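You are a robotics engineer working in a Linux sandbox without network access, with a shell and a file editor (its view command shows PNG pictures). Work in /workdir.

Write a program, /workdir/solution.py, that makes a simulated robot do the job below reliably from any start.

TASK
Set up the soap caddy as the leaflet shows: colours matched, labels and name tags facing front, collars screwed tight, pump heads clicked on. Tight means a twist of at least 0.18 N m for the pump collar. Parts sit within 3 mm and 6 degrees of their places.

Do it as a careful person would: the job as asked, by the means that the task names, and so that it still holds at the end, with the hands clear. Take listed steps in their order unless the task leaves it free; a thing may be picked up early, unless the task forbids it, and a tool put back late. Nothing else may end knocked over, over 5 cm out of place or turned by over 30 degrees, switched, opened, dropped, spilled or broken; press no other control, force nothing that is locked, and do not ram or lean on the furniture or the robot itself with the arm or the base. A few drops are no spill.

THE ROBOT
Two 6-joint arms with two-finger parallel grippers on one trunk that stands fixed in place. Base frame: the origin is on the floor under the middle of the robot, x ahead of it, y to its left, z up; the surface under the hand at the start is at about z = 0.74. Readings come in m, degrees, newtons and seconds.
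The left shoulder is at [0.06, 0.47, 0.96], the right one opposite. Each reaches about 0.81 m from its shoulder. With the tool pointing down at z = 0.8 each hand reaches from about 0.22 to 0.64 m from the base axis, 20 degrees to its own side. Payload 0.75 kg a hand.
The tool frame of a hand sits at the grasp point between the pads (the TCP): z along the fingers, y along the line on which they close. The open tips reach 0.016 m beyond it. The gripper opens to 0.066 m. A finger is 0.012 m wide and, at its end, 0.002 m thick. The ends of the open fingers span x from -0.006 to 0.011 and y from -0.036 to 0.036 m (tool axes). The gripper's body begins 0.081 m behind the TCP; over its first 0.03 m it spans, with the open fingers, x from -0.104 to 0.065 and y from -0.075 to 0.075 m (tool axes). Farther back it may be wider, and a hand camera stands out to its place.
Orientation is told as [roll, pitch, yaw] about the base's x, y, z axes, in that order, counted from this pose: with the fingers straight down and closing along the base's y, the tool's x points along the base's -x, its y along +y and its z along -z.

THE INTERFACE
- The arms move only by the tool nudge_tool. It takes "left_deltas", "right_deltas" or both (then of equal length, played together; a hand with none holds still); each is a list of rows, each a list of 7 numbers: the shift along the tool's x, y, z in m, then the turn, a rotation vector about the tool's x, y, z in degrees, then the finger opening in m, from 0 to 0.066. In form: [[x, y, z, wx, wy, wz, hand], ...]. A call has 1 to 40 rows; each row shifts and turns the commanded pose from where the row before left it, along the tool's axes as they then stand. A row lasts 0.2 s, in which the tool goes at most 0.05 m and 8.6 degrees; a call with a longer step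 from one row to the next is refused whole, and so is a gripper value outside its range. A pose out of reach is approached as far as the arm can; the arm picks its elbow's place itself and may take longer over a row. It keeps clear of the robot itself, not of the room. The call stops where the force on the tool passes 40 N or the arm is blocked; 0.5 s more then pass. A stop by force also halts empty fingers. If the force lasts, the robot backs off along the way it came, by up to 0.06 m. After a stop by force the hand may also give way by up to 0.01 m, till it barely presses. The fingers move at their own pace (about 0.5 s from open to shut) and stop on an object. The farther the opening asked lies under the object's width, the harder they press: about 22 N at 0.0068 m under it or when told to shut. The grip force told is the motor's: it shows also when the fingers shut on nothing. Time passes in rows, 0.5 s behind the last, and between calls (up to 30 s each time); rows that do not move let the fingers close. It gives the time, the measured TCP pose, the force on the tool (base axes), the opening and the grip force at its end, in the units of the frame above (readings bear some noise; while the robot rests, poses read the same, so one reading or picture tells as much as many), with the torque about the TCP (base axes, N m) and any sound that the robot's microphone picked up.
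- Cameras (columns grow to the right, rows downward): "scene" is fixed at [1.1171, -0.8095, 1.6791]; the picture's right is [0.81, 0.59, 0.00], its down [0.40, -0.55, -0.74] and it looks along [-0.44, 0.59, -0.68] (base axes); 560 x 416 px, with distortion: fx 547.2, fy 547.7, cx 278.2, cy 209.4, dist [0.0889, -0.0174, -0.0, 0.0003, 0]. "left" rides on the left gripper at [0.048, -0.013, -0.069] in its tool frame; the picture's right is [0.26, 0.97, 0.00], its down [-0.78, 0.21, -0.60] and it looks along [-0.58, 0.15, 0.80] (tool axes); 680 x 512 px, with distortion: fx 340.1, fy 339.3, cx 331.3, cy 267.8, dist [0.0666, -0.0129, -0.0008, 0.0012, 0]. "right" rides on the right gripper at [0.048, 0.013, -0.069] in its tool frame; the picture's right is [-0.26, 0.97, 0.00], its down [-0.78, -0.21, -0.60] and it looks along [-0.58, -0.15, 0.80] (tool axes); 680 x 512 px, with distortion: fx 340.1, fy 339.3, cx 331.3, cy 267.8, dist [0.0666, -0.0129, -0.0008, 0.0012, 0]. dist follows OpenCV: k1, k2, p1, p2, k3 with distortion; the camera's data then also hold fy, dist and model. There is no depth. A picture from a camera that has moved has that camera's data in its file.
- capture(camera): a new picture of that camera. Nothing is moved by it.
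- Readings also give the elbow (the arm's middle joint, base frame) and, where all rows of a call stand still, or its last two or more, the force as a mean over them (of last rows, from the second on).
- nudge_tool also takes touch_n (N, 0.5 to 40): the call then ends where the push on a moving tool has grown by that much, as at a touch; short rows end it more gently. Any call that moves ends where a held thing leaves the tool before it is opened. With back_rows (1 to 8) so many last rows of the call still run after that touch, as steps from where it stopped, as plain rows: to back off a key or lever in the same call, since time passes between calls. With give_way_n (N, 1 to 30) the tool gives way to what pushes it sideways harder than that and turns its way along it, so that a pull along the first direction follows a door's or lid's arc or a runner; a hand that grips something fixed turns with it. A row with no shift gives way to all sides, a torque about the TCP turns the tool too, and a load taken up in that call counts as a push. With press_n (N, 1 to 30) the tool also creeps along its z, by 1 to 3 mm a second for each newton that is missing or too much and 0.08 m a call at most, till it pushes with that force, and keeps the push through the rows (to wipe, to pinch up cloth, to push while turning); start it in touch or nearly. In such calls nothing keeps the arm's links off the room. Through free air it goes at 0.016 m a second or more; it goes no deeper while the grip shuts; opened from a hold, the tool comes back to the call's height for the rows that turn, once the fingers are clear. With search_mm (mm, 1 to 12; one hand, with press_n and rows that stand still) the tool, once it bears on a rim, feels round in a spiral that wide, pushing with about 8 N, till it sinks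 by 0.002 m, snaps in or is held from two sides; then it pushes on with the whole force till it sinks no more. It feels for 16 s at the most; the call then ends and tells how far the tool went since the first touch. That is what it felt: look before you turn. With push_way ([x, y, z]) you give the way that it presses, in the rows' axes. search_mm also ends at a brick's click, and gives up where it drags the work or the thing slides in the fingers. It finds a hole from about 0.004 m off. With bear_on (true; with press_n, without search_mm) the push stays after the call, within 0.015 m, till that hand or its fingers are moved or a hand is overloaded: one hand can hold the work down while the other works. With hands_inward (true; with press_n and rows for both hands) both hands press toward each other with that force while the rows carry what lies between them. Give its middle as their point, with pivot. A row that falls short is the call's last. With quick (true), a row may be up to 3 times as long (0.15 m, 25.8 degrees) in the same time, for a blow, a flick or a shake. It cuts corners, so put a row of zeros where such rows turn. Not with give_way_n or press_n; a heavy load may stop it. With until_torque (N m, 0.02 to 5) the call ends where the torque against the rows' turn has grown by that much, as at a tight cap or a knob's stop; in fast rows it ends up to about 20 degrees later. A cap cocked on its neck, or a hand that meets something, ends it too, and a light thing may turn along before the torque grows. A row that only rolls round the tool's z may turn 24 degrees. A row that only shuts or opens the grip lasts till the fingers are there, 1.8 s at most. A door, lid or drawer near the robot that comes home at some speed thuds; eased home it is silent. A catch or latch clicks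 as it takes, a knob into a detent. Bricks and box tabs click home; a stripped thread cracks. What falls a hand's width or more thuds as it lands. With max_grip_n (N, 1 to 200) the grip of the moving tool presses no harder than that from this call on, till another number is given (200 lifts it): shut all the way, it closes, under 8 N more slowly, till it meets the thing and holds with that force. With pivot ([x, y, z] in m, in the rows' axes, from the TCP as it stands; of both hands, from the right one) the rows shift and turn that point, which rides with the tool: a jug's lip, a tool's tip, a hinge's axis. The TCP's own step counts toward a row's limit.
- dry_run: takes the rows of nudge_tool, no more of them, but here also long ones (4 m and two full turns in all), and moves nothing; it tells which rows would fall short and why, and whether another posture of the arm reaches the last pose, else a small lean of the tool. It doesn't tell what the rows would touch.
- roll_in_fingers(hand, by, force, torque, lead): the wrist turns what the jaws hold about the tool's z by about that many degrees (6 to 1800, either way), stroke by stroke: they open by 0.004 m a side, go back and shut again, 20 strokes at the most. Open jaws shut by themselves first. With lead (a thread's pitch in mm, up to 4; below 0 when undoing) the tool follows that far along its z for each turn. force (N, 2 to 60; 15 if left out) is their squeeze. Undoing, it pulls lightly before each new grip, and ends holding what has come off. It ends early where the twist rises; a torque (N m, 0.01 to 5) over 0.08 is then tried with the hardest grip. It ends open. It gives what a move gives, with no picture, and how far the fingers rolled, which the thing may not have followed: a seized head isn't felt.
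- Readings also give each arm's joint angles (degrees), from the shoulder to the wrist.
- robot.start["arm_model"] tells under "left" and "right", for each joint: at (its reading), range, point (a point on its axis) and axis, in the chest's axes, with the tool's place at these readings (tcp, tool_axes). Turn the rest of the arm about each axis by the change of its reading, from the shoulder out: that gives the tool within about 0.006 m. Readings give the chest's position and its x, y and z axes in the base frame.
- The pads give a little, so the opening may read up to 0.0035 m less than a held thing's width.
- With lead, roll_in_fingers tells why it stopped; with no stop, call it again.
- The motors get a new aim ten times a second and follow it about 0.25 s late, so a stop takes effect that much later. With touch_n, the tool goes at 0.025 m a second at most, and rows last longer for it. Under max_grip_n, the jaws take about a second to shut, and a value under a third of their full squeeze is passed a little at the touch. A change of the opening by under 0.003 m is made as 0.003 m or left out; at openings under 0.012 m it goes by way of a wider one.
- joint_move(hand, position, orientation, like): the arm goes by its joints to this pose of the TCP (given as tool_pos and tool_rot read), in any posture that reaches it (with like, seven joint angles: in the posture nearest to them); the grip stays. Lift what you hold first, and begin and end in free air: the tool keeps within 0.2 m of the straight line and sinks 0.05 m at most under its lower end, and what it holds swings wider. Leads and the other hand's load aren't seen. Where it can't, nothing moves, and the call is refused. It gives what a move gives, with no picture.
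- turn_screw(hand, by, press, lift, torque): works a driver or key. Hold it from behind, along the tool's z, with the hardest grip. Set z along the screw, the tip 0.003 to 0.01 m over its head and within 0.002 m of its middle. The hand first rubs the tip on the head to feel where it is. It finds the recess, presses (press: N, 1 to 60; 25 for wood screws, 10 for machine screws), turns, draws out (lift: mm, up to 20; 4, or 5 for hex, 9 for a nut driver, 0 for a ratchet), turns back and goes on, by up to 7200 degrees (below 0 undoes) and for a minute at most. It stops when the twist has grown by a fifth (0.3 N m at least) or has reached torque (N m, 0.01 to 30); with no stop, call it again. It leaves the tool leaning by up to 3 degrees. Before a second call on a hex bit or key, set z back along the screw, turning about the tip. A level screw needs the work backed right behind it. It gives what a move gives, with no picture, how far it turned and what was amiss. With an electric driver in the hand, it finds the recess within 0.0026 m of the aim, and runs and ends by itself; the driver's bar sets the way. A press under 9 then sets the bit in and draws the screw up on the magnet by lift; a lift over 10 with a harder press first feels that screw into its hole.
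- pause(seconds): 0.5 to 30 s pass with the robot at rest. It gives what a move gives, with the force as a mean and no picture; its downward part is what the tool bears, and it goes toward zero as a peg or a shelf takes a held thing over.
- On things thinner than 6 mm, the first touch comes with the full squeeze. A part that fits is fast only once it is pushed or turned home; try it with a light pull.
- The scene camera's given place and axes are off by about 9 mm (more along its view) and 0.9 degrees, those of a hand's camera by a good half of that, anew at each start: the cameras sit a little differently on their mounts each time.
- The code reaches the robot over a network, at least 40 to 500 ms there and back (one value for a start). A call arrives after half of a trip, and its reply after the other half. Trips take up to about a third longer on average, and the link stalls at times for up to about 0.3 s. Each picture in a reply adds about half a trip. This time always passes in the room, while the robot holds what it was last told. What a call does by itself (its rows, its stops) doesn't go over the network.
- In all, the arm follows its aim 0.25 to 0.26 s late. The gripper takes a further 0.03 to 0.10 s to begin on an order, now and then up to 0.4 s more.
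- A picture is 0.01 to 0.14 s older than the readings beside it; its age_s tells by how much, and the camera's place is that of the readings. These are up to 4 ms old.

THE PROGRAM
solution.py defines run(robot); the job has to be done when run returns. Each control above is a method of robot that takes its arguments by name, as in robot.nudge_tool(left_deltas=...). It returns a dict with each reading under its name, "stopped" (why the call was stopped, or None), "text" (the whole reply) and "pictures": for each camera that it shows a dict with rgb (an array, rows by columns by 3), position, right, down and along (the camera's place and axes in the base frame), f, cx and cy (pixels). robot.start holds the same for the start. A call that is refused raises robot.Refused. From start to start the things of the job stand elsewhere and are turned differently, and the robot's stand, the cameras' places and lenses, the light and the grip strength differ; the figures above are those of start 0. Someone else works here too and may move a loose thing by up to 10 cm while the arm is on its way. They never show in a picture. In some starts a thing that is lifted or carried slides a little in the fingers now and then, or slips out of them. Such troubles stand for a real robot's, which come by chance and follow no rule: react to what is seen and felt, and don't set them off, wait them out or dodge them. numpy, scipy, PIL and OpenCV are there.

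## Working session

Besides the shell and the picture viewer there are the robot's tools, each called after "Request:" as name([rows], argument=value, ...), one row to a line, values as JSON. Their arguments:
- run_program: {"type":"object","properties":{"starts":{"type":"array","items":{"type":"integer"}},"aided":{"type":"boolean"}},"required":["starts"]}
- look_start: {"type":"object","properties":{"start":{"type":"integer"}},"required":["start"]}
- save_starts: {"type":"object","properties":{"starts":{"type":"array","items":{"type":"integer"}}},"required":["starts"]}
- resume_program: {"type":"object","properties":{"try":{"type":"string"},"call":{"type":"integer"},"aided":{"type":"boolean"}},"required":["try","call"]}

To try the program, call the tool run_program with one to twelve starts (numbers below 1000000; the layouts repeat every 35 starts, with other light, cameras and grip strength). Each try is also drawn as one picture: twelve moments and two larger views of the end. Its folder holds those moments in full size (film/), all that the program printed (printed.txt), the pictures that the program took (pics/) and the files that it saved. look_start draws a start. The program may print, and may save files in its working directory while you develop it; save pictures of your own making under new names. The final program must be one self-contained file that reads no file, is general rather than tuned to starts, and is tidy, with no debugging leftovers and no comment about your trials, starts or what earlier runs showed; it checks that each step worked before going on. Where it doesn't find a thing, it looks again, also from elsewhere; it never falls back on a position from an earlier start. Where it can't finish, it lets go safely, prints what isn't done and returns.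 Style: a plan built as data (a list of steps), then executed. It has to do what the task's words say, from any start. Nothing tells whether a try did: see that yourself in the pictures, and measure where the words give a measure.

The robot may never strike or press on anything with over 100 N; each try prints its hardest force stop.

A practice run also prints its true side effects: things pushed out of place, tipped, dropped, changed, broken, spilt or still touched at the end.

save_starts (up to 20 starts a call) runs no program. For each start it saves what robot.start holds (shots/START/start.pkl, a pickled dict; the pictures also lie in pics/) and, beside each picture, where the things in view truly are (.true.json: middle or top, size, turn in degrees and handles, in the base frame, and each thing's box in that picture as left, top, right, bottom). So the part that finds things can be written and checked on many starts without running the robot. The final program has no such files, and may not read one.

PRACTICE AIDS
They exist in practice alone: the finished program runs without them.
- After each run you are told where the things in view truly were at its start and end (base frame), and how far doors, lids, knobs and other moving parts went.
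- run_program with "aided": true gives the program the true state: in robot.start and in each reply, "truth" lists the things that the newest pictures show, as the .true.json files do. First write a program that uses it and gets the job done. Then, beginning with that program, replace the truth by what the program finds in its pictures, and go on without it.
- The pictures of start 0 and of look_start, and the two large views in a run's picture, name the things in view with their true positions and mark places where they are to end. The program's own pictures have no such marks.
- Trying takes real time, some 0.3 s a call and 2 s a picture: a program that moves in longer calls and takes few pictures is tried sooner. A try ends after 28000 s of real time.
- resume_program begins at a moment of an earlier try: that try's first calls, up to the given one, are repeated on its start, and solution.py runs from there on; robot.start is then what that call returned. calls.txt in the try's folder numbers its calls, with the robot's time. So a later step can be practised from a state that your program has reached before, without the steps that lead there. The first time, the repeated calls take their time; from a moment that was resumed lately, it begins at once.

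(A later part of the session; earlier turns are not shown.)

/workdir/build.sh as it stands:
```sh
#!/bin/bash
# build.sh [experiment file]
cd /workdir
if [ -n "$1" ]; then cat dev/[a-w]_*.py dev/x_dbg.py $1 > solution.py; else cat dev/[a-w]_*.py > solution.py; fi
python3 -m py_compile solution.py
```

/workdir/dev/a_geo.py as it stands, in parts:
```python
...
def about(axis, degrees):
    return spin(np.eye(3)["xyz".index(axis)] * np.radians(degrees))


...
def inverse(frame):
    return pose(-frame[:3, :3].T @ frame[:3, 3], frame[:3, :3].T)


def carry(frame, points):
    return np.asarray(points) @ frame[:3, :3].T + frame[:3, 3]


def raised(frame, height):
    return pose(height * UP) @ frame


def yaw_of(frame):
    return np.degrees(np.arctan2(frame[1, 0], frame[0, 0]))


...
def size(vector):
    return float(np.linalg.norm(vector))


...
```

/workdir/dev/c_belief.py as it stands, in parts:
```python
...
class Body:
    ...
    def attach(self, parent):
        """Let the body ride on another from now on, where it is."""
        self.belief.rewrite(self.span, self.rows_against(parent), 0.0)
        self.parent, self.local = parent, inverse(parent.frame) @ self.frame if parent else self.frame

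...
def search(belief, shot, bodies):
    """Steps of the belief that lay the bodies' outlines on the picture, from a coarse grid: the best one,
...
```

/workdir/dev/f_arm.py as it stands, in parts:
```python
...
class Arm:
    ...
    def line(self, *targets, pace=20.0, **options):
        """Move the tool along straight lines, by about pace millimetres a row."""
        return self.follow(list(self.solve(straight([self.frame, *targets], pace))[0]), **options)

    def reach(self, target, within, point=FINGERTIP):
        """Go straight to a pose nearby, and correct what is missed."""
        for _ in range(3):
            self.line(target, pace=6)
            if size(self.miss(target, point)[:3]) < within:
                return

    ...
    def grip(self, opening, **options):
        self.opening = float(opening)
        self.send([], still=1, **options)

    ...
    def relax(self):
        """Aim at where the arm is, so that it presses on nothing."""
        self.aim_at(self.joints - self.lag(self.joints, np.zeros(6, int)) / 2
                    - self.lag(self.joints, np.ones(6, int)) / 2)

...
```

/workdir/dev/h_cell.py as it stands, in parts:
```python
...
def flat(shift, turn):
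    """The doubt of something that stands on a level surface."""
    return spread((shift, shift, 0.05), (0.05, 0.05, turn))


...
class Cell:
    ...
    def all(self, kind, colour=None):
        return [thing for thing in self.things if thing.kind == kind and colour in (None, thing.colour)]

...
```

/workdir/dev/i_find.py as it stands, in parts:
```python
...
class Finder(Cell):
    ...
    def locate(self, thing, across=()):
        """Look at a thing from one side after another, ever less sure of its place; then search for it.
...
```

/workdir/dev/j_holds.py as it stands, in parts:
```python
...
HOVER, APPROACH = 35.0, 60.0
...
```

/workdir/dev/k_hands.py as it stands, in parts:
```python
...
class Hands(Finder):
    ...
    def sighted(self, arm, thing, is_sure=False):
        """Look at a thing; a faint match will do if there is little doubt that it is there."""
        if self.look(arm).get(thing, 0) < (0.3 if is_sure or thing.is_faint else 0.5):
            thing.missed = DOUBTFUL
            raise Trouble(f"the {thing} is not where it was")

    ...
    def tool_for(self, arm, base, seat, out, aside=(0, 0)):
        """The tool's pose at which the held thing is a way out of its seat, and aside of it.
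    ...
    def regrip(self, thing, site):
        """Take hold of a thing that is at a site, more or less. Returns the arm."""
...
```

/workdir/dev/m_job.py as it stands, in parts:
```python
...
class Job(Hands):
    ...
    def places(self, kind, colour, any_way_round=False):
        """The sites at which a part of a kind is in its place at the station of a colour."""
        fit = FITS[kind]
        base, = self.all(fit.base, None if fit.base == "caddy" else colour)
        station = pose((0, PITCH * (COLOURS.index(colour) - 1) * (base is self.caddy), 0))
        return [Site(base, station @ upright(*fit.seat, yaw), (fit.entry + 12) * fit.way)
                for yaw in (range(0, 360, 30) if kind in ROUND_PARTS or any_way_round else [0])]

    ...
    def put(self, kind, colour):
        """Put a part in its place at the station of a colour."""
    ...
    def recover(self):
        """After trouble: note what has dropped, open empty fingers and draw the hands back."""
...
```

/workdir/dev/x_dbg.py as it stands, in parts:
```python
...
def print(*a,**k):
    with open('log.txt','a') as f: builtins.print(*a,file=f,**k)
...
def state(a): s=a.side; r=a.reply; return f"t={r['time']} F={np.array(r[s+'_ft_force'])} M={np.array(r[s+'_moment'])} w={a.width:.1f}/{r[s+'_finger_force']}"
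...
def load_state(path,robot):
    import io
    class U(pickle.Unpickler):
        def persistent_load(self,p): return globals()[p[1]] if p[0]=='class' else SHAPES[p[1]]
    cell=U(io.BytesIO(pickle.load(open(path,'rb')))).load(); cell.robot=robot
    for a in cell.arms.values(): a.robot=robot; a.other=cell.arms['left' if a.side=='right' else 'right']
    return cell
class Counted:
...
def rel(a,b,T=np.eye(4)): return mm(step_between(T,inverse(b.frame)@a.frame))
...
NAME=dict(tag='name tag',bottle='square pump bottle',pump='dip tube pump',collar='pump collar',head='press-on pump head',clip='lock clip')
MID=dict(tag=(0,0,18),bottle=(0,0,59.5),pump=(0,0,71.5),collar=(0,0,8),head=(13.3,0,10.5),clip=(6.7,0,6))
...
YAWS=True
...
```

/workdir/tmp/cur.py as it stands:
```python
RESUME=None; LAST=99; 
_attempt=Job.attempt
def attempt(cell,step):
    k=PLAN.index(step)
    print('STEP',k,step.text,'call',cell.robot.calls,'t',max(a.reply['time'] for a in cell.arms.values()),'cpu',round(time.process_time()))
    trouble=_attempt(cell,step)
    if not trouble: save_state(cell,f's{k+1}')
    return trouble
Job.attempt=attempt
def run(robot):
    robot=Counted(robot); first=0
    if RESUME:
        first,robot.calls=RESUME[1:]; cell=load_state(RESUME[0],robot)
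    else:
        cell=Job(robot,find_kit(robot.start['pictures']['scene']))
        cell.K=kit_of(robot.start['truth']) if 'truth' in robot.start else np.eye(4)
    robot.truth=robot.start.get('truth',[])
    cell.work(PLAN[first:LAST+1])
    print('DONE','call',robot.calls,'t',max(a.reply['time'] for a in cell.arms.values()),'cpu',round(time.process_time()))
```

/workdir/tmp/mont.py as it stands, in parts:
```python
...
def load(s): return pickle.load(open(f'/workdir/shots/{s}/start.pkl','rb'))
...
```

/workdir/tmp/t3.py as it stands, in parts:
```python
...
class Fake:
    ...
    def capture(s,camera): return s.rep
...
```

```bash
cd /workdir; cat > tmp/tg.py <<'E'
import glob,re,sys
rows=[]
for f in sorted(glob.glob('runs/0[5-9][0-9]_start*/log.txt')):
    if f[5:8]<sys.argv[1]: continue
    L=re.sub(r'\n (?=[ \-\d])(?! )',' ',open(f,errors='ignore').read()).split('\n')
    seated=home=None;n=0
    for l in L:
        if l.startswith('      home'): home=l
        if l.startswith('   seated'): seated=l
        if l.startswith('   stroke'): st=l.split()[1:3]; 
        if l.startswith('   tightened') and seated and home:
            g=lambda s:[float(x) for x in re.search(r'\[([^\]]*)\]',s).group(1).split()]
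            try: g(l)
            except: print('?',f,l[:80]); continue
            h=g(home)[2]; s=g(seated)[2]; left=int(l.split()[2]); 
            z0=115.7+max(h,0)+s; steps=(z0-107.8)/0.0441-left
            rows.append((f[5:17],h,s,left,round(steps),l.split()[1],st,len(g(l)),g(l)[-1]))
import numpy as np
for r in rows: 
    if abs(r[4]-181)>20 or r[5]!='True': print(r)
for k in (4,3,7):
    a=np.array([r[k] for r in rows]); print(len(a),np.percentile(a,[0,5,25,50,75,95,100]))
E
python3 tmp/tg.py 052
```

```text
? runs/054_start136/log.txt    tightened True -24 [ 0.03  0.03  0.    0.02  0.01  0.05  0.03  0.01  0.01  0.
? runs/054_start139/log.txt    tightened True -25 [-0.05  0.    0.04 -0.02  0.03  0.12 -0.05 -0.02 -0.01 -0.
('053_start0/l', -0.61, 2.75, -6, 247, 'True', ['left', '33'], 19, 0.31)
('054_start113', -0.44, 2.25, -1, 231, 'True', ['left', '30'], 15, 0.29)
('054_start122', -0.62, 2.76, -6, 248, 'True', ['left', '30'], 19, 0.3)
('054_start124', -0.55, 1.45, 8, 204, 'True', ['left', '37'], 6, 0.56)
('054_start135', 0.41, 0.34, -21, 217, 'True', ['left', '37'], 34, 0.4)
('054_start138', -0.45, 2.8, 3, 240, 'True', ['left', '37'], 11, 0.42)
('054_start139', -1.02, 2.0, -13, 237, 'True', ['left', '36'], 25, 0.28)
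('057_start141', 0.34, 1.31, 1, 216, 'True', ['left', '32'], 13, 0.31)
('057_start143', -0.5, 1.28, -14, 222, 'True', ['left', '37'], 26, 0.31)
('057_start149', -0.33, 1.83, 2, 219, 'True', ['right', '37'], 12, 0.44)
('057_start149', 0.09, 2.08, 6, 222, 'True', ['left', '37'], 7, 0.32)
('057_start155', -0.43, 1.47, -9, 221, 'True', ['right', '27'], 23, 0.34)
('057_start159', 5.29, -3.39, -22, 244, 'True', ['left', '29'], 35, 0.33)
('057_start161', -0.28, 2.45, -3, 238, 'True', ['left', '31'], 17, 0.35)
('057_start164', -0.04, 0.98, -16, 217, 'True', ['left', '26'], 30, 0.31)
('057_start164', -1.01, 2.63, -3, 242, 'True', ['left', '37'], 15, 0.37)
('057_start168', -0.2, 0.64, -8, 202, 'True', ['left', '25'], 23, 0.34)
('057_start168', -0.55, 1.16, -11, 216, 'True', ['left', '37'], 23, 0.28)
('057_start168', 0.24, 1.13, 7, 203, 'True', ['left', '37'], 6, 0.31)
('057_start170', -0.36, 1.9, 3, 219, 'True', ['left', '37'], 9, 0.41)
('057_start173', -1.09, 1.99, -13, 237, 'True', ['left', '34'], 26, 0.28)
63 [171.  179.1 187.5 193.  216.5 241.8 248. ]
63 [-22.  -21.  -16.  -13.   -3.    6.9   8. ]
63 [ 6.   6.1 15.  26.  30.  34.  36. ]
```

```bash
cd /workdir/tmp; for s in 146 152 168; do echo "#### $s"; awk '/^STEP 24/{f=1} f' ../runs/057_start$s/log.txt | grep -a "^== \|check \|seated\|press \|  ! \|   down" | sed -E 's/\[ +/[/g; s/  +/ /g; s/truth-belief \[[^]]*\]//; s/t=[0-9.]+ //; s/M=\[[^]]*\]//' | cut -c1-200 | grep -av "press [36] " | head -32; done
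```

```text
#### 146
 check teal clip [1.5 0.06 0.01 0.01 0. -1.14]  TRUE c(2,-0,0d) c(0,-0,-1d) c(1,-0,1d)
== head left lean 36 az 150 down w23.6 cost 1.81 [-53.12 -106.95 145.22] passes 0
 down [0.22 -0.56 10.05 -0.02 0.05 -0.2 ]
 ! 1741.6 ['heard: snap']
 press 9 [-0.28 1.09 -0.09 -0.07 0.15 0.17] F=[3.1 -5. 14.9]  w=24.1/24.9
 seated [-0.16 -0.22 0.42 0.03 -0.39 -1.34]  808 TRUE c(3,-2,-1d) c(0,-0,-1d) c(1,-0,1d) h(-0,-1,-1d)
 check orange clip [0.32 -0.29 -0.1 0.01 0.03 -1.72]  TRUE c(3,-2,-1d) c(0,-0,-1d) c(1,-0,1d) h(-0,-1,-1d)
== head left lean 30 az 126 down w23.6 cost 0.51 [-52.82 -34.81 145.24] passes 0
 down [0.73 -0.11 9.64 -0.04 -0.08 -0.01]
 ! 1800.5 ['heard: snap']
 press 9 [-0.15 1.2 0.23 -0.22 0.12 0.22] F=[4.7 -4. 13.9]  w=24.1/25.0
 seated [0.1 0.35 0.19 -0.09 0.08 -0.14]  841 TRUE c(3,-1,-1d) c(0,-1,0d) c(1,-0,1d) h(-0,-1,-1d) h(1,-0,0d)
 check purple clip [0.46 -0.76 -0.05 -0.01 0.02 0.91]  TRUE c(3,-1,-1d) c(0,-1,0d) c(1,-0,1d) h(-0,-1,-1d) h(1,-0,0d)
== head left lean 12 az 135 down w23.6 cost 0.17 [-52.42 37.72 145.25] passes 0
 down [0.64 -0.98 10.63 -0.15 -0.1 -0.16]
 ! 1855.8 ['heard: snap']
 press 9 [-0.25 0.24 0.4 -0.24 -0.56 -0.31] F=[5.2 -4.3 16.5]  w=22.5/24.6
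 seated [-0.05 -0.26 0.74 0.27 0.11 -0.66]  874 TRUE c(3,-1,-1d) c(0,-1,0d) c(0,-0,1d) h(-0,-1,-1d) h(1,-0,0d)
 check head [0.21 -0.4 0.15 0.34 -0.35 -0.83]  TRUE c(3,-1,-1d) c(0,-1,0d) c(0,-0,1d) h(-0,-1,-1d) h(1,-0,0d)
 check head [0.41 0.43 0.29 0.04 0.18 -0.24]  TRUE c(3,-1,-1d) c(0,-1,0d) c(0,-0,1d) h(-0,-1,-1d) h(1,-0,0d)
 check head [0.3 -0.23 0.24 0.02 -0. -0.64]  TRUE c(3,-1,-1d) c(0,-1,0d) c(0,-0,1d) h(-0,-1,-1d) h(1,-0,0d)
#### 152
 check teal clip [0.01 0.58 -0.01 -0. 0.01 1.37]  TRUE c(0,1,2d) c(-1,0,-3d) c(-1,-0,1d)
== head left lean 42 az 150 down w23.6 cost 1.98 [-50.84 -50.32 145.32] passes 0
 down [-1.45 -0.85 11.24 0.01 0.2 -0.43]
 ! 1456.4 ['heard: snap']
 press 9 [-0.55 0.93 -0.03 0.21 0.81 -0.32] F=[1.4 -4. 12.9]  w=23.9/27.4
 seated [0.18 0.58 -0.37 -0.32 -0.44 -1.46]  801 TRUE c(-1,-0,2d) c(-1,0,-3d) c(-1,-0,1d) h(-0,1,0d)
 check orange clip [-0.07 1.09 -0.09 0.02 0.03 -2.39]  TRUE c(-1,-0,2d) c(-1,0,-3d) c(-1,-0,1d) h(-0,1,0d)
== head left lean 30 az 126 down w23.6 cost 0.51 [-52.67 21.4 145.52] passes 0
 down [0.71 -0.2 10.45 -0.02 -0.07 0.12]
 ! 1501.0 ['heard: snap']
 press 9 [-0.33 0.65 -0.69 0.36 -0.17 0.33] F=[2.9 -3.1 14.6]  w=23.9/26.9
 seated [-0.14 0.5 -0.19 0.02 0.05 -1.1 ]  834 TRUE c(-1,-0,2d) c(3,0,-2d) c(-1,-0,1d) h(-0,1,0d) h(-0,1,-1d)
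 check purple clip [0.27 -0.84 -0.06 -0. 0.02 0.17]  TRUE c(-1,-0,2d) c(3,0,-2d) c(-1,-0,1d) h(-0,1,0d) h(-0,1,-1d)
== head left lean 18 az 151 down w23.6 cost 0.19 [-55.43 93.93 145.4 ] passes 0
 down [0.61 -0.01 11.45 -0.01 0.16 0.2 ]
 press 9 [0.16 -0.44 4.12 -0.03 -0.08 0.23] F=[1.8 -3.1 14.5]  w=22.9/27.1
 ! 1542.5 ['heard: snap']
 press 12 [-0.79 0.35 0.32 0.13 0.11 0.14] F=[1.8 -1.2 15.4]  w=22.9/26.8
 seated [-0.07 -0.47 0.5 0.38 0.31 -0.19]  867 TRUE c(-1,-0,2d) c(3,0,-2d) c(0,-1,-2d) h(-0,1,0d) h(-0,1,-1d)
 check head [0.42 0.58 -0.1 -0.26 -0.77 -1.04]  TRUE c(-1,-0,2d) c(3,0,-2d) c(0,-1,-2d) h(-0,1,0d) h(-0,1,-1d)
 check head [-0.16 0.72 -0.16 -0.11 -0.12 -0.91]  TRUE c(-1,-0,2d) c(3,0,-2d) c(0,-1,-2d) h(-0,1,0d) h(-0,1,-1d)
 check head [0.1 -0.6 0.05 0.37 0.3 -0.02]  TRUE c(-1,-0,2d) c(3,0,-2d) c(0,-1,-2d) h(-0,1,0d) h(-0,1,-1d) h(1,0,0d)
#### 168
 check teal clip [1.35 0.1 -0. 0.01 0. -1.73]  TRUE c(1,1,2d) c(1,-0,0d) c(1,0,2d)
== head left lean 24 az 150 down w23.6 cost 0.33 [-52.06 -107.57 145.27] passes 0
 down [0.35 -0.31 11.17 -0.01 -0.24 -0.06]
 ! 1979.1 ['heard: snap']
 press 9 [-1.05 0.58 0.87 0.39 -0.02 -0.34] F=[1.7 -2.9 15.1]  w=24.0/23.0
 seated [-0.34 -0.43 -0.14 0.15 0.13 -1.13]  975 TRUE c(2,-0,8d) c(1,-0,0d) c(1,0,2d) h(-0,-1,0d)
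 check orange clip [0.77 -0.03 -0.22 -0.02 0.03 -0.61]  TRUE c(2,-0,8d) c(1,-0,0d) c(1,0,2d) h(-0,-1,0d)
== head left lean 12 az 126 down w23.6 cost 0.09 [-54.2 -35.85 145.6 ] passes 0
 down [-0.83 -0.7 10.63 -0.41 0.12 -0.05]
 ! 2028.7 ['heard: snap']
 press 9 [-0.3 0.1 -0.39 -0.5 0.16 0.05] F=[1.7 -2.1 15.7]  w=23.1/23.0
 seated [-0. 0.05 -0.31 0.14 0.04 -12.75]  1008 TRUE c(2,-0,8d) c(0,-0,-1d) c(1,0,2d) h(-1,-1,0d) h(-0,0,-12d)
 check purple clip [1.47 0.06 -0.04 -0.02 0.03 1.56]  TRUE c(2,-0,8d) c(0,-0,-1d) c(1,0,2d) h(-1,-1,0d) h(-0,0,-12d)
== head left lean 6 az 211 up w23.6 cost 0.03 [-56.7 35.68 145.47] passes 0
 down [0.27 -0.42 10.82 -0.31 -0.24 -0.21]
 ! 2081.4 ['heard: snap']
 press 9 [-0.13 0.6 0.67 -0.01 -0.17 0.04] F=[2.2 -2.5 11.9]  w=23.2/22.4
 seated [0.4 -0.13 -0.81 0.25 0.02 -0.14]  1040 TRUE c(2,-0,8d) c(0,-0,-1d) c(1,0,2d) h(-1,-1,0d) h(-0,0,-12d)
 check head [-0.26 -0.31 -0.42 0.11 0.17 -0.77]  TRUE c(2,-0,8d) c(0,-0,-1d) c(1,0,2d) h(-1,-1,0d) h(-0,0,-12d)
 check head [0.16 0.02 -0.62 0.05 0.14 -13.09]  TRUE c(2,-0,8d) c(0,-0,-1d) c(1,0,2d) h(-1,-1,0d) h(-0,0,-12d)
== regrip head [0.16 0.01 -0.62 -0. 0.12 -13.09]
 seated [0.01 0.37 -1.03 -0.29 0.19 -0.4 ]  1059 TRUE c(2,-0,8d) c(0,1,-3d) c(1,0,2d) h(-1,-1,0d) h(1,1,-1d)
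 check head [0.34 0.48 0.12 -0.47 0.49 -0.48]  TRUE c(2,-0,8d) c(0,1,-3d) c(1,0,2d) h(-1,-1,0d) h(1,1,-1d)
 check head [0.57 -0.07 -0.42 -0.07 0.24 -0.28]  TRUE c(2,-0,8d) c(0,1,-3d) c(1,0,2d) h(-1,-1,0d) h(1,1,-1d)
```

```bash
cd /workdir; sed -n 60,168p dev/d_kin.py
```

```text
    return about("z", azimuth - 180) @ about("y", -tilt) @ TOOL_DOWN @ about("z", 180 if camera_up else 0)


def shoulder_of(side):
    return pose((60, -470 * SIGN[side], 960))


def read_tool(side, reply):
    turn = Rotation.from_euler("xyz", reply[side + "_tool_rot"], degrees=True).as_matrix()
    return pose(1000 * np.array(reply[side + "_tool_pos"]), turn @ TOOL_DOWN)


def read_joints(side, reply):
    """Joint angles from a reply, sharpened by its finer reading of the tool's pose."""
    sign = SIGN[side]
    joints = np.radians(np.array(reply[side + "_joint angles"])[[0, 1, 3, 4, 5, 6]] * [sign, 1, 1, sign, 1, sign])
    frames = chain(joints)
    miss = step_between(frames[6], inverse(shoulder_of(side)) @ read_tool(side, reply))
    weight = np.repeat([0.012, 1.0], 3)
    rows = np.vstack([jacobian(frames) * weight[:, None], np.eye(6)])
    return joints + np.linalg.lstsq(rows, np.r_[miss * weight, np.zeros(6)], rcond=None)[0]


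class Linkage(Body):
    """An arm's end in its shoulder's frame. What is estimated are the errors of the joints' readings:
    a constant, a sine and a cosine of the angle, and a slack that changes as the joint moves."""

    SLACK = np.radians([0.03, 0.04, 0.06, 0.2, 0.25, 0.1])

    def __init__(self, belief, shoulder, joints):
        sigmas = np.r_[np.radians([1, 1, 1, 2.5, 2.5, 2.5] + [0.3] * 12), self.SLACK]
        self.joints, self.errors, self.belief, self.parent = joints, np.zeros(24), belief, shoulder
        self.update()
        belief.add(self, np.diag(sigmas ** 2))

    @staticmethod
    def terms(joints):
        return np.stack([np.ones_like(joints), np.sin(joints), np.cos(joints), np.ones_like(joints)], -2)

    def true_joints(self, joints):
        return joints + (self.terms(joints) * self.errors.reshape(4, 6)).sum(-2)

    def update(self):
        self.frames = chain(self.true_joints(self.joints))
        self.local = self.frames[6]

    def correct(self, step):
        self.errors = self.errors + step
        self.update()

    def own_rows(self):
        return (jacobian(self.frames)[:, None] * self.terms(self.joints)).reshape(6, 24)

    def moved_to(self, joints):
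        memory = np.exp(-np.degrees(np.abs(joints - self.joints)) / 3 - 0.01)
        span = slice(self.span.stop - 6, self.span.stop)
        rows = np.zeros((6, len(self.belief.doubt)))
        rows[:, span] = np.diag(memory)
        self.belief.rewrite(span, rows, np.diag((1 - memory ** 2) * self.SLACK ** 2))
        self.joints, self.errors = joints, self.errors * np.r_[np.ones(18), memory]
        self.update()


# ---------------------------------------------------------------------- the gripper and its camera

OPEN = 66.0
FINGERTIP = np.array([3.5, 0.0, 15.8])
BLADE = ((-60, 7.1, 33.6, -27.8, 24.1), (15.8, 0, 2.3, -1.4, 8.36))
KNUCKLE = ((-66, 7.9, 31, 0, 26), (-46, 5.8, 27, 0, 26), (-38, 5, 25, 0, 22.5), (-32, 4.4, 22, 0, 17))
PALM = Shape([box(-26, 20, -76, 76, -100, -66), box(-120, -20, -25, 25, -140, -92), box(20, 70, -25, 25, -110, -66),
              box(-32, 32, -32, 32, -240, -100)])


def fingers(opening, pieces=(BLADE, KNUCKLE)):
    """Both fingers in the tool's frame. A piece lists sections: z, inner and outer y, low and high x."""
    return Shape([[[(x, way * (opening / 2 + y), z)
                    for x, y in [(high, outer), (0.8 * low, outer), (low, inner), (high, inner)][::way]]
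                   for z, inner, outer, low, high in piece] for piece in pieces for way in (1, -1)])


def hand_balls(opening):
    """Balls that cover a hand and the room that it needs: x, y, z in the tool's frame, and the radius."""
    balls = [(x, y, -85, 16) for x in (-11, 4) for y in range(-60, 61, 20)]
    balls += [(55, 10, -79, 15), (55, -10, -79, 15), (35, 0, -100, 20), (-45, 0, -120, 22), (-70, 0, -125, 22),
              (-98, 0, -115, 28), (-5, 0, -112, 32), (0, 0, -145, 30), (0, 0, -175, 30)]
    for z in (14.5, 9, 3, -5, -15, -28, -43, -58):
        inner, outer, low, high = [np.interp(z, *np.array(BLADE)[:, [0, k]].T) for k in (1, 2, 3, 4)]
        radius = (outer - inner) / 2
        balls += [(x, way * (opening + inner + outer) / 2, z, radius) for way in (1, -1)
                  for x in np.linspace(low + 0.6 * radius, high - 0.6 * radius, 3)]
    balls = np.array(balls)
    balls[:, 3] += 1.0 + 0.04 * (FINGERTIP[2] - balls[:, 2])
    return balls


def fit_mount(view, stated, opening):
    """Where a hand's camera truly sits in the tool's frame, from the open fingers that it sees."""
    belief = Belief()
    blades = Body(belief, None, np.eye(4), spread(0, 0), fingers(opening, [BLADE]), -BRIGHT)
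    knuckles = Body(belief, None, np.eye(4), spread(0, 0), fingers(opening, [KNUCKLE]))
    camera = Body(belief, None, stated, spread(6, 0.35))
    shot = Shot(view, camera, [(knuckles, 3.0)])
    outline = shot.outline(blades, spacing=9.0)
    shifts = np.stack(np.meshgrid(*[np.linspace(-most, most, 31) for most in (17, 17, 30)]), -1).reshape(-1, 3)
    score = outline.scores(view.project(outline.seen - shifts[:, None]), 3.0) * (1 - shifts ** 2 @ (4e-4, 4e-4, 1e-4))
    start = np.zeros(len(belief.doubt))
    start[camera.span][:3] = stated[:3, :3] @ shifts[score.argmax()]
    adjust(belief, shot, [blades], (8, 6, 4, 3, 2, 1.5, 1), start)
    return camera.frame, shot.outline(blades).match()
```

```bash
cd /workdir; ls shots | head -3; python3 -c "
import json,glob
f=sorted(glob.glob('shots/*/pics/*scene*.true.json'))[0]
d=json.load(open(f)); print(str(d)[:700])"; cd tmp; awk '/^STEP 21/{f=1} f' ../runs/057_start170/log.txt | grep -av "   hit\|^SAVED\|look .* sighted\|look .* survey" | sed -E 's/\[ +/[/g; s/  +/ /g; s/truth-belief/tb/; s/np.float64//g' | cut -c1-200 | head -75
```

```text
0
1
10
{'time_s': 0.0, 'things': [{'name': 'square pump bottle', 'centre': [0.48, -0.305, 0.803], 'size': [0.05, 0.05, 0.119], 'yaw': 98.0, 'tilt': 0, 'foot_top_z': [0.744, 0.863], 'box': [164, 242, 199, 294]}, {'name': 'name tag', 'centre': [0.575, -0.22, 0.762], 'size': [0.044, 0.004, 0.036], 'yaw': 90.0, 'tilt': 0, 'foot_top_z': [0.744, 0.78], 'box': [234, 262, 249, 285]}, {'name': 'dip tube pump', 'centre': [0.458, 0.203, 0.819], 'size': [0.024, 0.024, 0.143], 'yaw': 90.0, 'tilt': 0, 'foot_top_z': [0.748, 0.891], 'box': [303, 121, 312, 166]}, {'name': 'lock clip', 'centre': [0.657, -0.39, 0.75], 'size': [0.022, 0.036, 0.012], 'yaw': 90.0, 'tilt': 0, 'foot_top_z': [0.744, 0.756],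 'box': [209, 33
STEP 21 slide the purple lock clip on call 731 t 1607.8 cpu 274
== purple clip right lean 48 az 200 down w25.5 cost 13.59 [-10. -245. 4.] passes 0
 look 237 grasp tool [-0.16 0.16 -0.32 0.01 -0. 0.05] r 0.1s
 look 238 held [(0.71), (0.76), (0.71), (0.75)] [-3.01 -0.54 1.87 0.85 -0.92 1.07]
 look 239 held [(0.84), (0.8), (0.77), (0.76)] [-2.83 -0.52 1.57 0.76 -0.77 1.08]
 relaxed t=1642.9 F=[-3.3 -1.8 -0.8] M=[-0.06 -0.09 -0.04] w=24.5/33.0 TRUE 
== purple clip right lean 42 az 270 down w21.8 cost 3.46 [-54.46 -71.17 131.81] passes 0
 look 243 grasp tool [0.02 -0.22 -0.19 -0.05 0.02 -0.04] r leaflet:0.44 caddy:0.29 teal bottle:0.41 orange bottle:0.17 purple bottle:0.43 0.5s
 look 244 held [(0.76), (0.73), (0.74), (0.77)] [-0.53 0.08 -0.34 -0.58 1.67 -0.55]
 look 246 held2 [(0.91), (0.84), (0.8), (0.89)] [-0.13 0.27 -1.1 -0.69 1.94 -0.53]
 look 247 line_up tool [-0.03 0.24 -0.19 0.04 0.01 -0.01] r caddy:0.69 purple clip:0.80 0.3s
 own [11.98 21.59 -1.68 -2.26 1.8 0.81] [-0.15 0.3 -1.08 -0.82 2.09 -0.49] tb [0.37 -0.09 0.01]
 look 248 line_up tool [0.02 -0.08 -0.01 0.01 0.02 -0.03] l caddy:0.85 purple clip:0.93 0.2s
 obs [11.81 21.23 -1.64 -1.61 1.39 0.63] [0.13 0.28 -1.4 -0.64 1.31 -0.39] tb [0.65 0.34 -0.12]
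 mouth [7.14 12.68 1.21 -1.07 1. 0.79]
 midway [3.39 5.74 1.7 -1.15 0.99 0.86]
 slid [0.26 0.14 1.51 -0.94 0.61 0.62] t=1684.8 F=[0.6 0.6 3.7] M=[-0.08 0.11 -0.01] w=20.8/33.0
 look 250 held2 [(0.82), (0.55), (0.74), (0.83)] [0.11 0.29 -0.83 -0.03 0.71 -0.29]
 home [0.34 0.16 -0.05 -0.63 0.06 0.04] t=1684.8 F=[0.6 0.6 3.7] M=[-0.08 0.11 -0.01] w=20.8/33.0 tb [1.04 0. 1.11]
 relaxed t=1687.2 F=[0.7 2.8 -0.5] M=[-0.01 -0.03 0.03] w=20.8/32.9 TRUE c(1,1,61d)
 seated [-0.09 0.48 -0. -0. -0. 0.2 ] tb [1.05 0.54 -0.08] 784 TRUE c(1,1,61d)
== purple clip left lean 12 az 60 up w21.8 cost 0.26 [-53.44 72.86 132.06] passes 0
 look 254 grasp tool [0.15 0.09 0.07 0.02 -0.05 -0.02] l caddy:0.85 0.3s
 look 255 held [(0.88), (0.92), (0.85), (0.91)] [-0.33 0.45 0.7 -1.09 0.04 -1.65]
 look 257 held2 [(0.84), (0.78), (0.71), (0.83)] [-0.01 0.38 0.17 -1.4 -1.37 -1.45]
 look 258 line_up tool [-0. -0.1 -0.07 -0.03 -0.01 0.01] l caddy:0.71 purple clip:0.90 0.5s
 own [26.18 0.01 0.78 2.05 -2.11 0.78] [-0.24 0.48 0.42 -1.79 -2.25 -1.35] tb [0.76 -0.69 -0.06]
 look 259 line_up tool [0.18 0.01 -0.11 -0.02 -0.01 -0.05] r caddy:0.74 purple clip:0.87 0.3s
 obs [25.62 0.03 1.13 1.72 0.18 0.71] [0.41 0.48 0.21 -1.48 0.02 -1.19] tb [1.14 -0.66 -0.19]
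 mouth [14.08 0.49 0.7 1.94 0.05 0.46]
 midway [6.72 -0.49 0.78 1.52 -0. 0.78]
 slid [0.84 0.52 0.99 1.76 0.34 0.78] t=1732.9 F=[7.2 -3.6 0.1] M=[0.06 0.07 -0.03] w=20.8/33.1
 look 261 held2 [(0.84), (0.83), (0.78), (0.79)] [0.2 0.47 0.17 -1.61 -0.08 -1.35]
 home [0.97 0.03 1.26 1.91 0.19 0.94] t=1732.9 F=[7.2 -3.6 0.1] M=[0.06 0.07 -0.03] w=20.8/33.1 tb [0.75 -0.47 0.66]
 relaxed t=1735.3 F=[-0.5 0.2 -1.8] M=[-0.09 -0.04 0.02] w=20.8/33.0 TRUE c(1,-1,0d)
 seated [0.74 0.32 -0. -0. 0. 1.3 ] tb [1.05 0.03 -0.15] 815 TRUE c(1,0,1d)
STEP 22 slide the orange lock clip on call 816 t 1738.5 cpu 289
== orange clip right lean 42 az 180 down w21.8 cost 3.62 [-54.03 -71.11 132.06] passes 0
 look 265 grasp tool [-0.21 0.12 -0.3 0.07 0.08 -0.03] r 0.1s
 look 266 held [(0.7), (0.78), (0.76), (0.74)] [-2.46 0.1 -0.64 -1.59 3.63 -1.14]
 look 268 held2 [(0.83), (0.85), (0.75), (0.83)] [-1.94 0.07 -0.83 -0.63 2. -1.85]
 look 269 line_up tool [-0.08 0.24 0.21 0.03 -0.04 0.03] r caddy:0.64 orange clip:0.67 0.5s
 own [15.51 21.57 1.19 -2.23 -0.27 1.52] [-1.91 -0.08 -0.68 -0.38 1.96 -2.42] tb [0.82 -0.26 -0.16]
 look 270 line_up tool [-0.16 0.19 -0.36 0.07 0.04 -0.05] l caddy:0.85 orange clip:1.00 0.2s
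 obs [15.37 21.27 0.98 -1.63 -0.75 1.39] [-1.52 -0.09 -0.8 -0.17 1.2 -2.39] tb [1.12 0.07 -0.04]
 mouth [7.04 12.32 0.4 -1.93 -0.39 1.95]
 midway [3.93 6.52 1.47 -1.79 -0.61 2.1 ]
 slid [0.69 0.51 1.25 -1.81 -0.59 2.02] t=1781.9 F=[5.7 6.9 -1.6] M=[-0.19 0.03 0.02] w=21.1/33.3
 look 272 held2 [(0.63), (0.66), (0.65), (0.6)] [-2.06 0.42 -1.53 -2.76 4.07 -0.09]
 home [0.51 0.86 2.1 -2.63 3.77 2.07] t=1781.9 F=[5.7 6.9 -1.6] M=[-0.19 0.03 0.02] w=21.1/33.3 tb [1.41 -0.14 -0.7 ]
 relaxed t=1784.3 F=[-0.1 0.1 0.2] M=[0.09 0. -0.02] w=21.1/33.4 TRUE c(2,1,62d) c(1,0,1d)
 seated [0.98 0.33 -0.01 -0. 0. -12.55] tb [1.18 0.19 -0.07] 847 TRUE c(1,1,47d) c(1,0,1d)
== orange clip left lean 0 az 199 down w21.8 cost 0.50 [-54.39 0.15 132.18] passes 0
 look 276 grasp tool [0.05 -0.04 -0.25 -0.02 -0.01 0.01] l caddy:0.88 0.2s
 look 277 held [(0.95), (0.92), (0.88), (0.95)] [0.24 0.04 0.22 0.12 -0.96 0.37]
 look 279 held2 [(0.76), (0.78), (0.74), (0.76)] [0.5 -0.28 -1.47 0.69 -3.26 0.58]
 look 280 line_up tool [-0.08 -0. -0.16 0.03 -0. 0.01] l caddy:0.83 orange clip:0.77 0.3s
 own [24.83 0.36 0.95 0.74 2.97 -0.65] [0.42 -0.27 -1.46 0.79 -3.1 0.48] tb [1.23 -0.6 -0.77]
 look 281 line_up tool [-0.05 -0.07 -0.22 -0.04 0.03 -0.03] r caddy:0.76 orange clip:0.96 0.3s
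 obs [24.92 0.44 1.18 0.93 2.64 -0.68] [0.51 -0.33 -1.69 0.99 -2.77 0.52] tb [1.15 -0.6 -1.02]
 mouth [14.47 -0.95 3.07 0.92 2.64 -0.58]
 midway [7.31 -0.18 2.8 0.8 2.71 -0.58]
 slid [2.76 0.93 3.34 0.71 2.35 -0.48] t=1830.3 F=[2.2 -0.7 7.4] M=[-0.02 -0.32 -0.02] w=20.8/33.4
 look 283 held2 [(0.77), (0.74), (0.68), (0.78)] [0.93 -0.11 -0.49 0.57 -0.11 0.06]
 home [2.76 0.64 1.73 0.32 -0.22 0.01] t=1830.3 F=[2.2 -0.7 7.4] M=[-0.02 -0.32 -0.02] w=20.8/33.4 tb [0.56 0.3 0.12]
 relaxed t=1833.3 F=[1.6 0. 1.6] M=[-0.05 -0.01 -0.01] w=20.8/33.1 TRUE c(4,-1,0d) c(1,0,1d)
TROUBLE slide the orange lock clip on : the orange clip is not where it was 880
 review orange clip
 look 285 locate tool [-0.19 -0.08 -0.38 0.04 0.04 -0. ] l caddy:0.82 orange clip:0.12 0.3s
 look 286 locate tool [-0.01 -0.24 -0.19 -0.02 -0. -0.02] l caddy:0.91 orange clip:0.37 0.4s
 look 287 locate tool [-0.46 0.82 -0.72 -0.07 -0.09 -0.02] r caddy:0.72 orange tag:0.44 orange clip:0.28 0.9s
FAILED Could not slide the orange lock clip on: not found: orange clip.
STEP 33 take the hands away call 962 t 2041.3 cpu 376
FAILED Not done: slide the orange lock clip on; slide the teal lock clip on; see that the teal lock clip sits right; click a head onto the teal bottle; see that the orange lock clip sits right; click 
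DONE call 967 t 2059.5 cpu 376
```

```bash
cd /workdir; cat > exp/e60.py <<'E'
def truth(cell,t,tag):
    cell.robot.capture(camera='scene'); T=cell.robot.truth; b=t.parent if t.parent and t.parent.kind=='bottle' else cell.base
    P=[(carry(inverse(cell.K),1000*np.array(u['centre'])),u) for u in T]; out=[]
    q,v=min([(p,u) for p,u in P if u['name']==NAME['bottle']],key=lambda x:size(x[0]-carry(b.frame,MID['bottle'])))
    out.append(f"B({q[0]:.1f},{q[1]:.1f},{q[2]:.1f} t{v['tilt']})")
    for k in ('pump','collar','clip','head'):
        c=[(p,u) for p,u in P if u['name']==NAME[k] and size((p-q)[:2])<35]
        if c:
            p,u=c[0]; a=u['yaw']-90-yaw_of(cell.K); d=p-about('z',a)@MID[k]-q+(0,0,59.5)
            out.append(f"{k}({d[0]:.1f},{d[1]:.1f},{d[2]:.1f} "+(f"y{u['yaw']-v['yaw']:.0f} " if k in('clip','head') else '')+f"t{u['tilt']})")
    print('   T',tag,' '.join(out))
def run(robot):
    robot=Counted(robot); robot.calls=816; cell=load_state('/workdir/runs/057_start170/s22.pkl',robot); robot.truth=robot.start.get('truth',[])
    global YAWS; YAWS=False
    clip,=cell.all('clip','purple'); site=cell.places('clip','purple')[0]; cell.base=site.base
    cell.locate(clip)
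    for out,dz,dy in TRIALS:
        try:
            print('TRIAL',out,dz,dy); truth(cell,clip,'before')
            arm=cell.regrip(clip,site); truth(cell,clip,'gripped')
            arm.reach(raised(cell.tool_for(arm,site.base,site.seat,out,(0,dy)),dz),0.9,clip.local[:3,3])
            print('   at',rel(clip,site.base,site.seat),state(arm)); truth(cell,clip,'moved')
            arm.relax(); truth(cell,clip,'relaxed')
            clip.attach(None); arm.held=None; arm.grip(arm.hold.opening); truth(cell,clip,'opened')
            arm.line(raised(arm.frame,HOVER),pace=10); truth(cell,clip,'lifted')
            clip.put(site.base,site.seat,flat(3,8)); cell.sighted(arm,clip,True); print('   seen',rel(clip,site.base,site.seat))
        except Trouble as e:
            print('TROUBLE',e); cell.recover(); cell.locate(clip)
E
(echo "TRIALS=[(0.6,1.5,0),(0.6,3.5,0),(0.6,0,0),(0.6,1.5,2.5),(0.6,1.5,-2.5),(2.5,1.5,0),(-1,1.5,0),(-2.5,1.5,0),(-4,1.5,0)]"; cat exp/e60.py) > tmp/cur.py; ./build.sh tmp/cur.py
```

```text
(no output)
```

Request:
resume_program(try="057_start170", call=816, aided=true)

```text
start 170: the program crashed; ended at 1751 s after 12 calls; force stops 0; side effects: sc clip2 is still touched; picture: runs/058_start170/film.png
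truly, at the start (base frame, m): square pump bottle middle [0.471, -0.143, 0.803], turned 97.0 degrees; name tag middle [0.568, -0.06, 0.762], turned 89.0 degrees; dip tube pump middle [0.459, 0.365, 0.819], turned 89.0 degrees; lock clip middle [0.647, -0.232, 0.75], turned 89.0 degrees; square pump bottle middle [0.473, -0.058, 0.803], turned 83.0 degrees; name tag middle [0.565, -0.23, 0.762], turned 89.0 degrees; dip tube pump middle [0.461, 0.437, 0.819], turned 89.0 degrees; lock clip middle [0.648, -0.147, 0.75], turned 89.0 degrees; square pump bottle middle [0.47, -0.228, 0.803], turned 93.0 degrees; name tag middle [0.566, -0.145, 0.762], turned 89.0 degrees; dip tube pump middle [0.462, 0.509, 0.819], turned 89.0 degrees; lock clip middle [0.65, -0.062, 0.75], turned 89.0 degrees; pump collar middle [0.556, 0.35, 0.752], turned 89.0 degrees; press-on pump head middle [0.649, 0.352, 0.754], turned 104.0 degrees; pump collar middle [0.558, 0.435, 0.752], turned 89.0 degrees; press-on pump head middle [0.651, 0.431, 0.754], turned 79.0 degrees
truly, at the end (base frame, m): square pump bottle middle [0.462, 0.076, 0.807], turned 89.0 degrees; name tag middle [0.507, 0.074, 0.778], turned 89.0 degrees; dip tube pump middle [0.463, 0.076, 0.827], turned -81.0 degrees; lock clip middle [0.646, -0.232, 0.75], turned 89.0 degrees; square pump bottle middle [0.464, 0.148, 0.807], turned 87.0 degrees; name tag middle [0.509, 0.146, 0.778], turned 89.0 degrees; dip tube pump middle [0.464, 0.148, 0.827], turned -153.0 degrees; lock clip middle [0.648, -0.147, 0.75], turned 89.0 degrees; square pump bottle middle [0.466, 0.22, 0.808], turned 88.0 degrees; name tag middle [0.51, 0.218, 0.778], turned 88.0 degrees; dip tube pump middle [0.466, 0.219, 0.828], turned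 -154.0 degrees; lock clip middle [0.475, 0.218, 0.879], turned 88.0 degrees; pump collar middle [0.462, 0.076, 0.864], turned 78.0 degrees; press-on pump head middle [0.65, 0.352, 0.754], turned 104.0 degrees; pump collar middle [0.464, 0.148, 0.864], turned 76.0 degrees; press-on pump head middle [0.651, 0.431, 0.754], turned 79.0 degrees
Traceback (most recent call last):
  File "solution.py", line 2496, in run
    arm=cell.regrip(clip,site); truth(cell,clip,'gripped')
                                ~~~~~^^^^^^^^^^^^^^^^^^^^^
  File "solution.py", line 2478, in truth
    cell.robot.capture(camera='scene'); T=cell.robot.truth; b=t.parent if t.parent and t.parent.kind=='bottle' else cell.base
                                                                                       ^^^^^^^^^^^^^
AttributeError: 'Body' object has no attribute 'kind'
```

```bash
cd /workdir; sed -i "s/b=t.parent if t.parent and t.parent.kind=='bottle' else cell.base/b=cell.base/" exp/e60.py; (echo "TRIALS=[(0.6,1.5,0),(0.6,3.5,0),(0.6,0,0),(0.6,1.5,2.5),(0.6,1.5,-2.5),(2.5,1.5,0),(-1,1.5,0),(-2.5,1.5,0),(-4,1.5,0)]"; cat exp/e60.py) > tmp/cur.py; ./build.sh tmp/cur.py
```

```text
(no output)
```

Request:
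resume_program(try="057_start170", call=816, aided=true)

```text
start 170: the program ran to its end; ended at 1882 s after 173 calls; force stops 0; side effects: none; picture: runs/059_start170/film.png
truly, at the start (base frame, m): square pump bottle middle [0.471, -0.143, 0.803], turned 97.0 degrees; name tag middle [0.568, -0.06, 0.762], turned 89.0 degrees; dip tube pump middle [0.459, 0.365, 0.819], turned 89.0 degrees; lock clip middle [0.647, -0.232, 0.75], turned 89.0 degrees; square pump bottle middle [0.473, -0.058, 0.803], turned 83.0 degrees; name tag middle [0.565, -0.23, 0.762], turned 89.0 degrees; dip tube pump middle [0.461, 0.437, 0.819], turned 89.0 degrees; lock clip middle [0.648, -0.147, 0.75], turned 89.0 degrees; square pump bottle middle [0.47, -0.228, 0.803], turned 93.0 degrees; name tag middle [0.566, -0.145, 0.762], turned 89.0 degrees; dip tube pump middle [0.462, 0.509, 0.819], turned 89.0 degrees; lock clip middle [0.65, -0.062, 0.75], turned 89.0 degrees; pump collar middle [0.556, 0.35, 0.752], turned 89.0 degrees; press-on pump head middle [0.649, 0.352, 0.754], turned 104.0 degrees; pump collar middle [0.558, 0.435, 0.752], turned 89.0 degrees; press-on pump head middle [0.651, 0.431, 0.754], turned 79.0 degrees
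truly, at the end (base frame, m): square pump bottle middle [0.462, 0.076, 0.807], turned 89.0 degrees; name tag middle [0.507, 0.074, 0.778], turned 89.0 degrees; dip tube pump middle [0.463, 0.076, 0.827], turned -81.0 degrees; lock clip middle [0.646, -0.232, 0.75], turned 89.0 degrees; square pump bottle middle [0.464, 0.148, 0.807], turned 87.0 degrees; name tag middle [0.509, 0.146, 0.778], turned 89.0 degrees; dip tube pump middle [0.464, 0.148, 0.827], turned -153.0 degrees; lock clip middle [0.648, -0.147, 0.75], turned 89.0 degrees; square pump bottle middle [0.466, 0.219, 0.807], turned 88.0 degrees; name tag middle [0.51, 0.218, 0.778], turned 88.0 degrees; dip tube pump middle [0.466, 0.219, 0.827], turned -154.0 degrees; lock clip middle [0.475, 0.219, 0.878], turned 88.0 degrees; pump collar middle [0.462, 0.076, 0.864], turned 78.0 degrees; press-on pump head middle [0.65, 0.352, 0.754], turned 104.0 degrees; pump collar middle [0.464, 0.148, 0.864], turned 76.0 degrees; press-on pump head middle [0.651, 0.431, 0.754], turned 79.0 degrees
```

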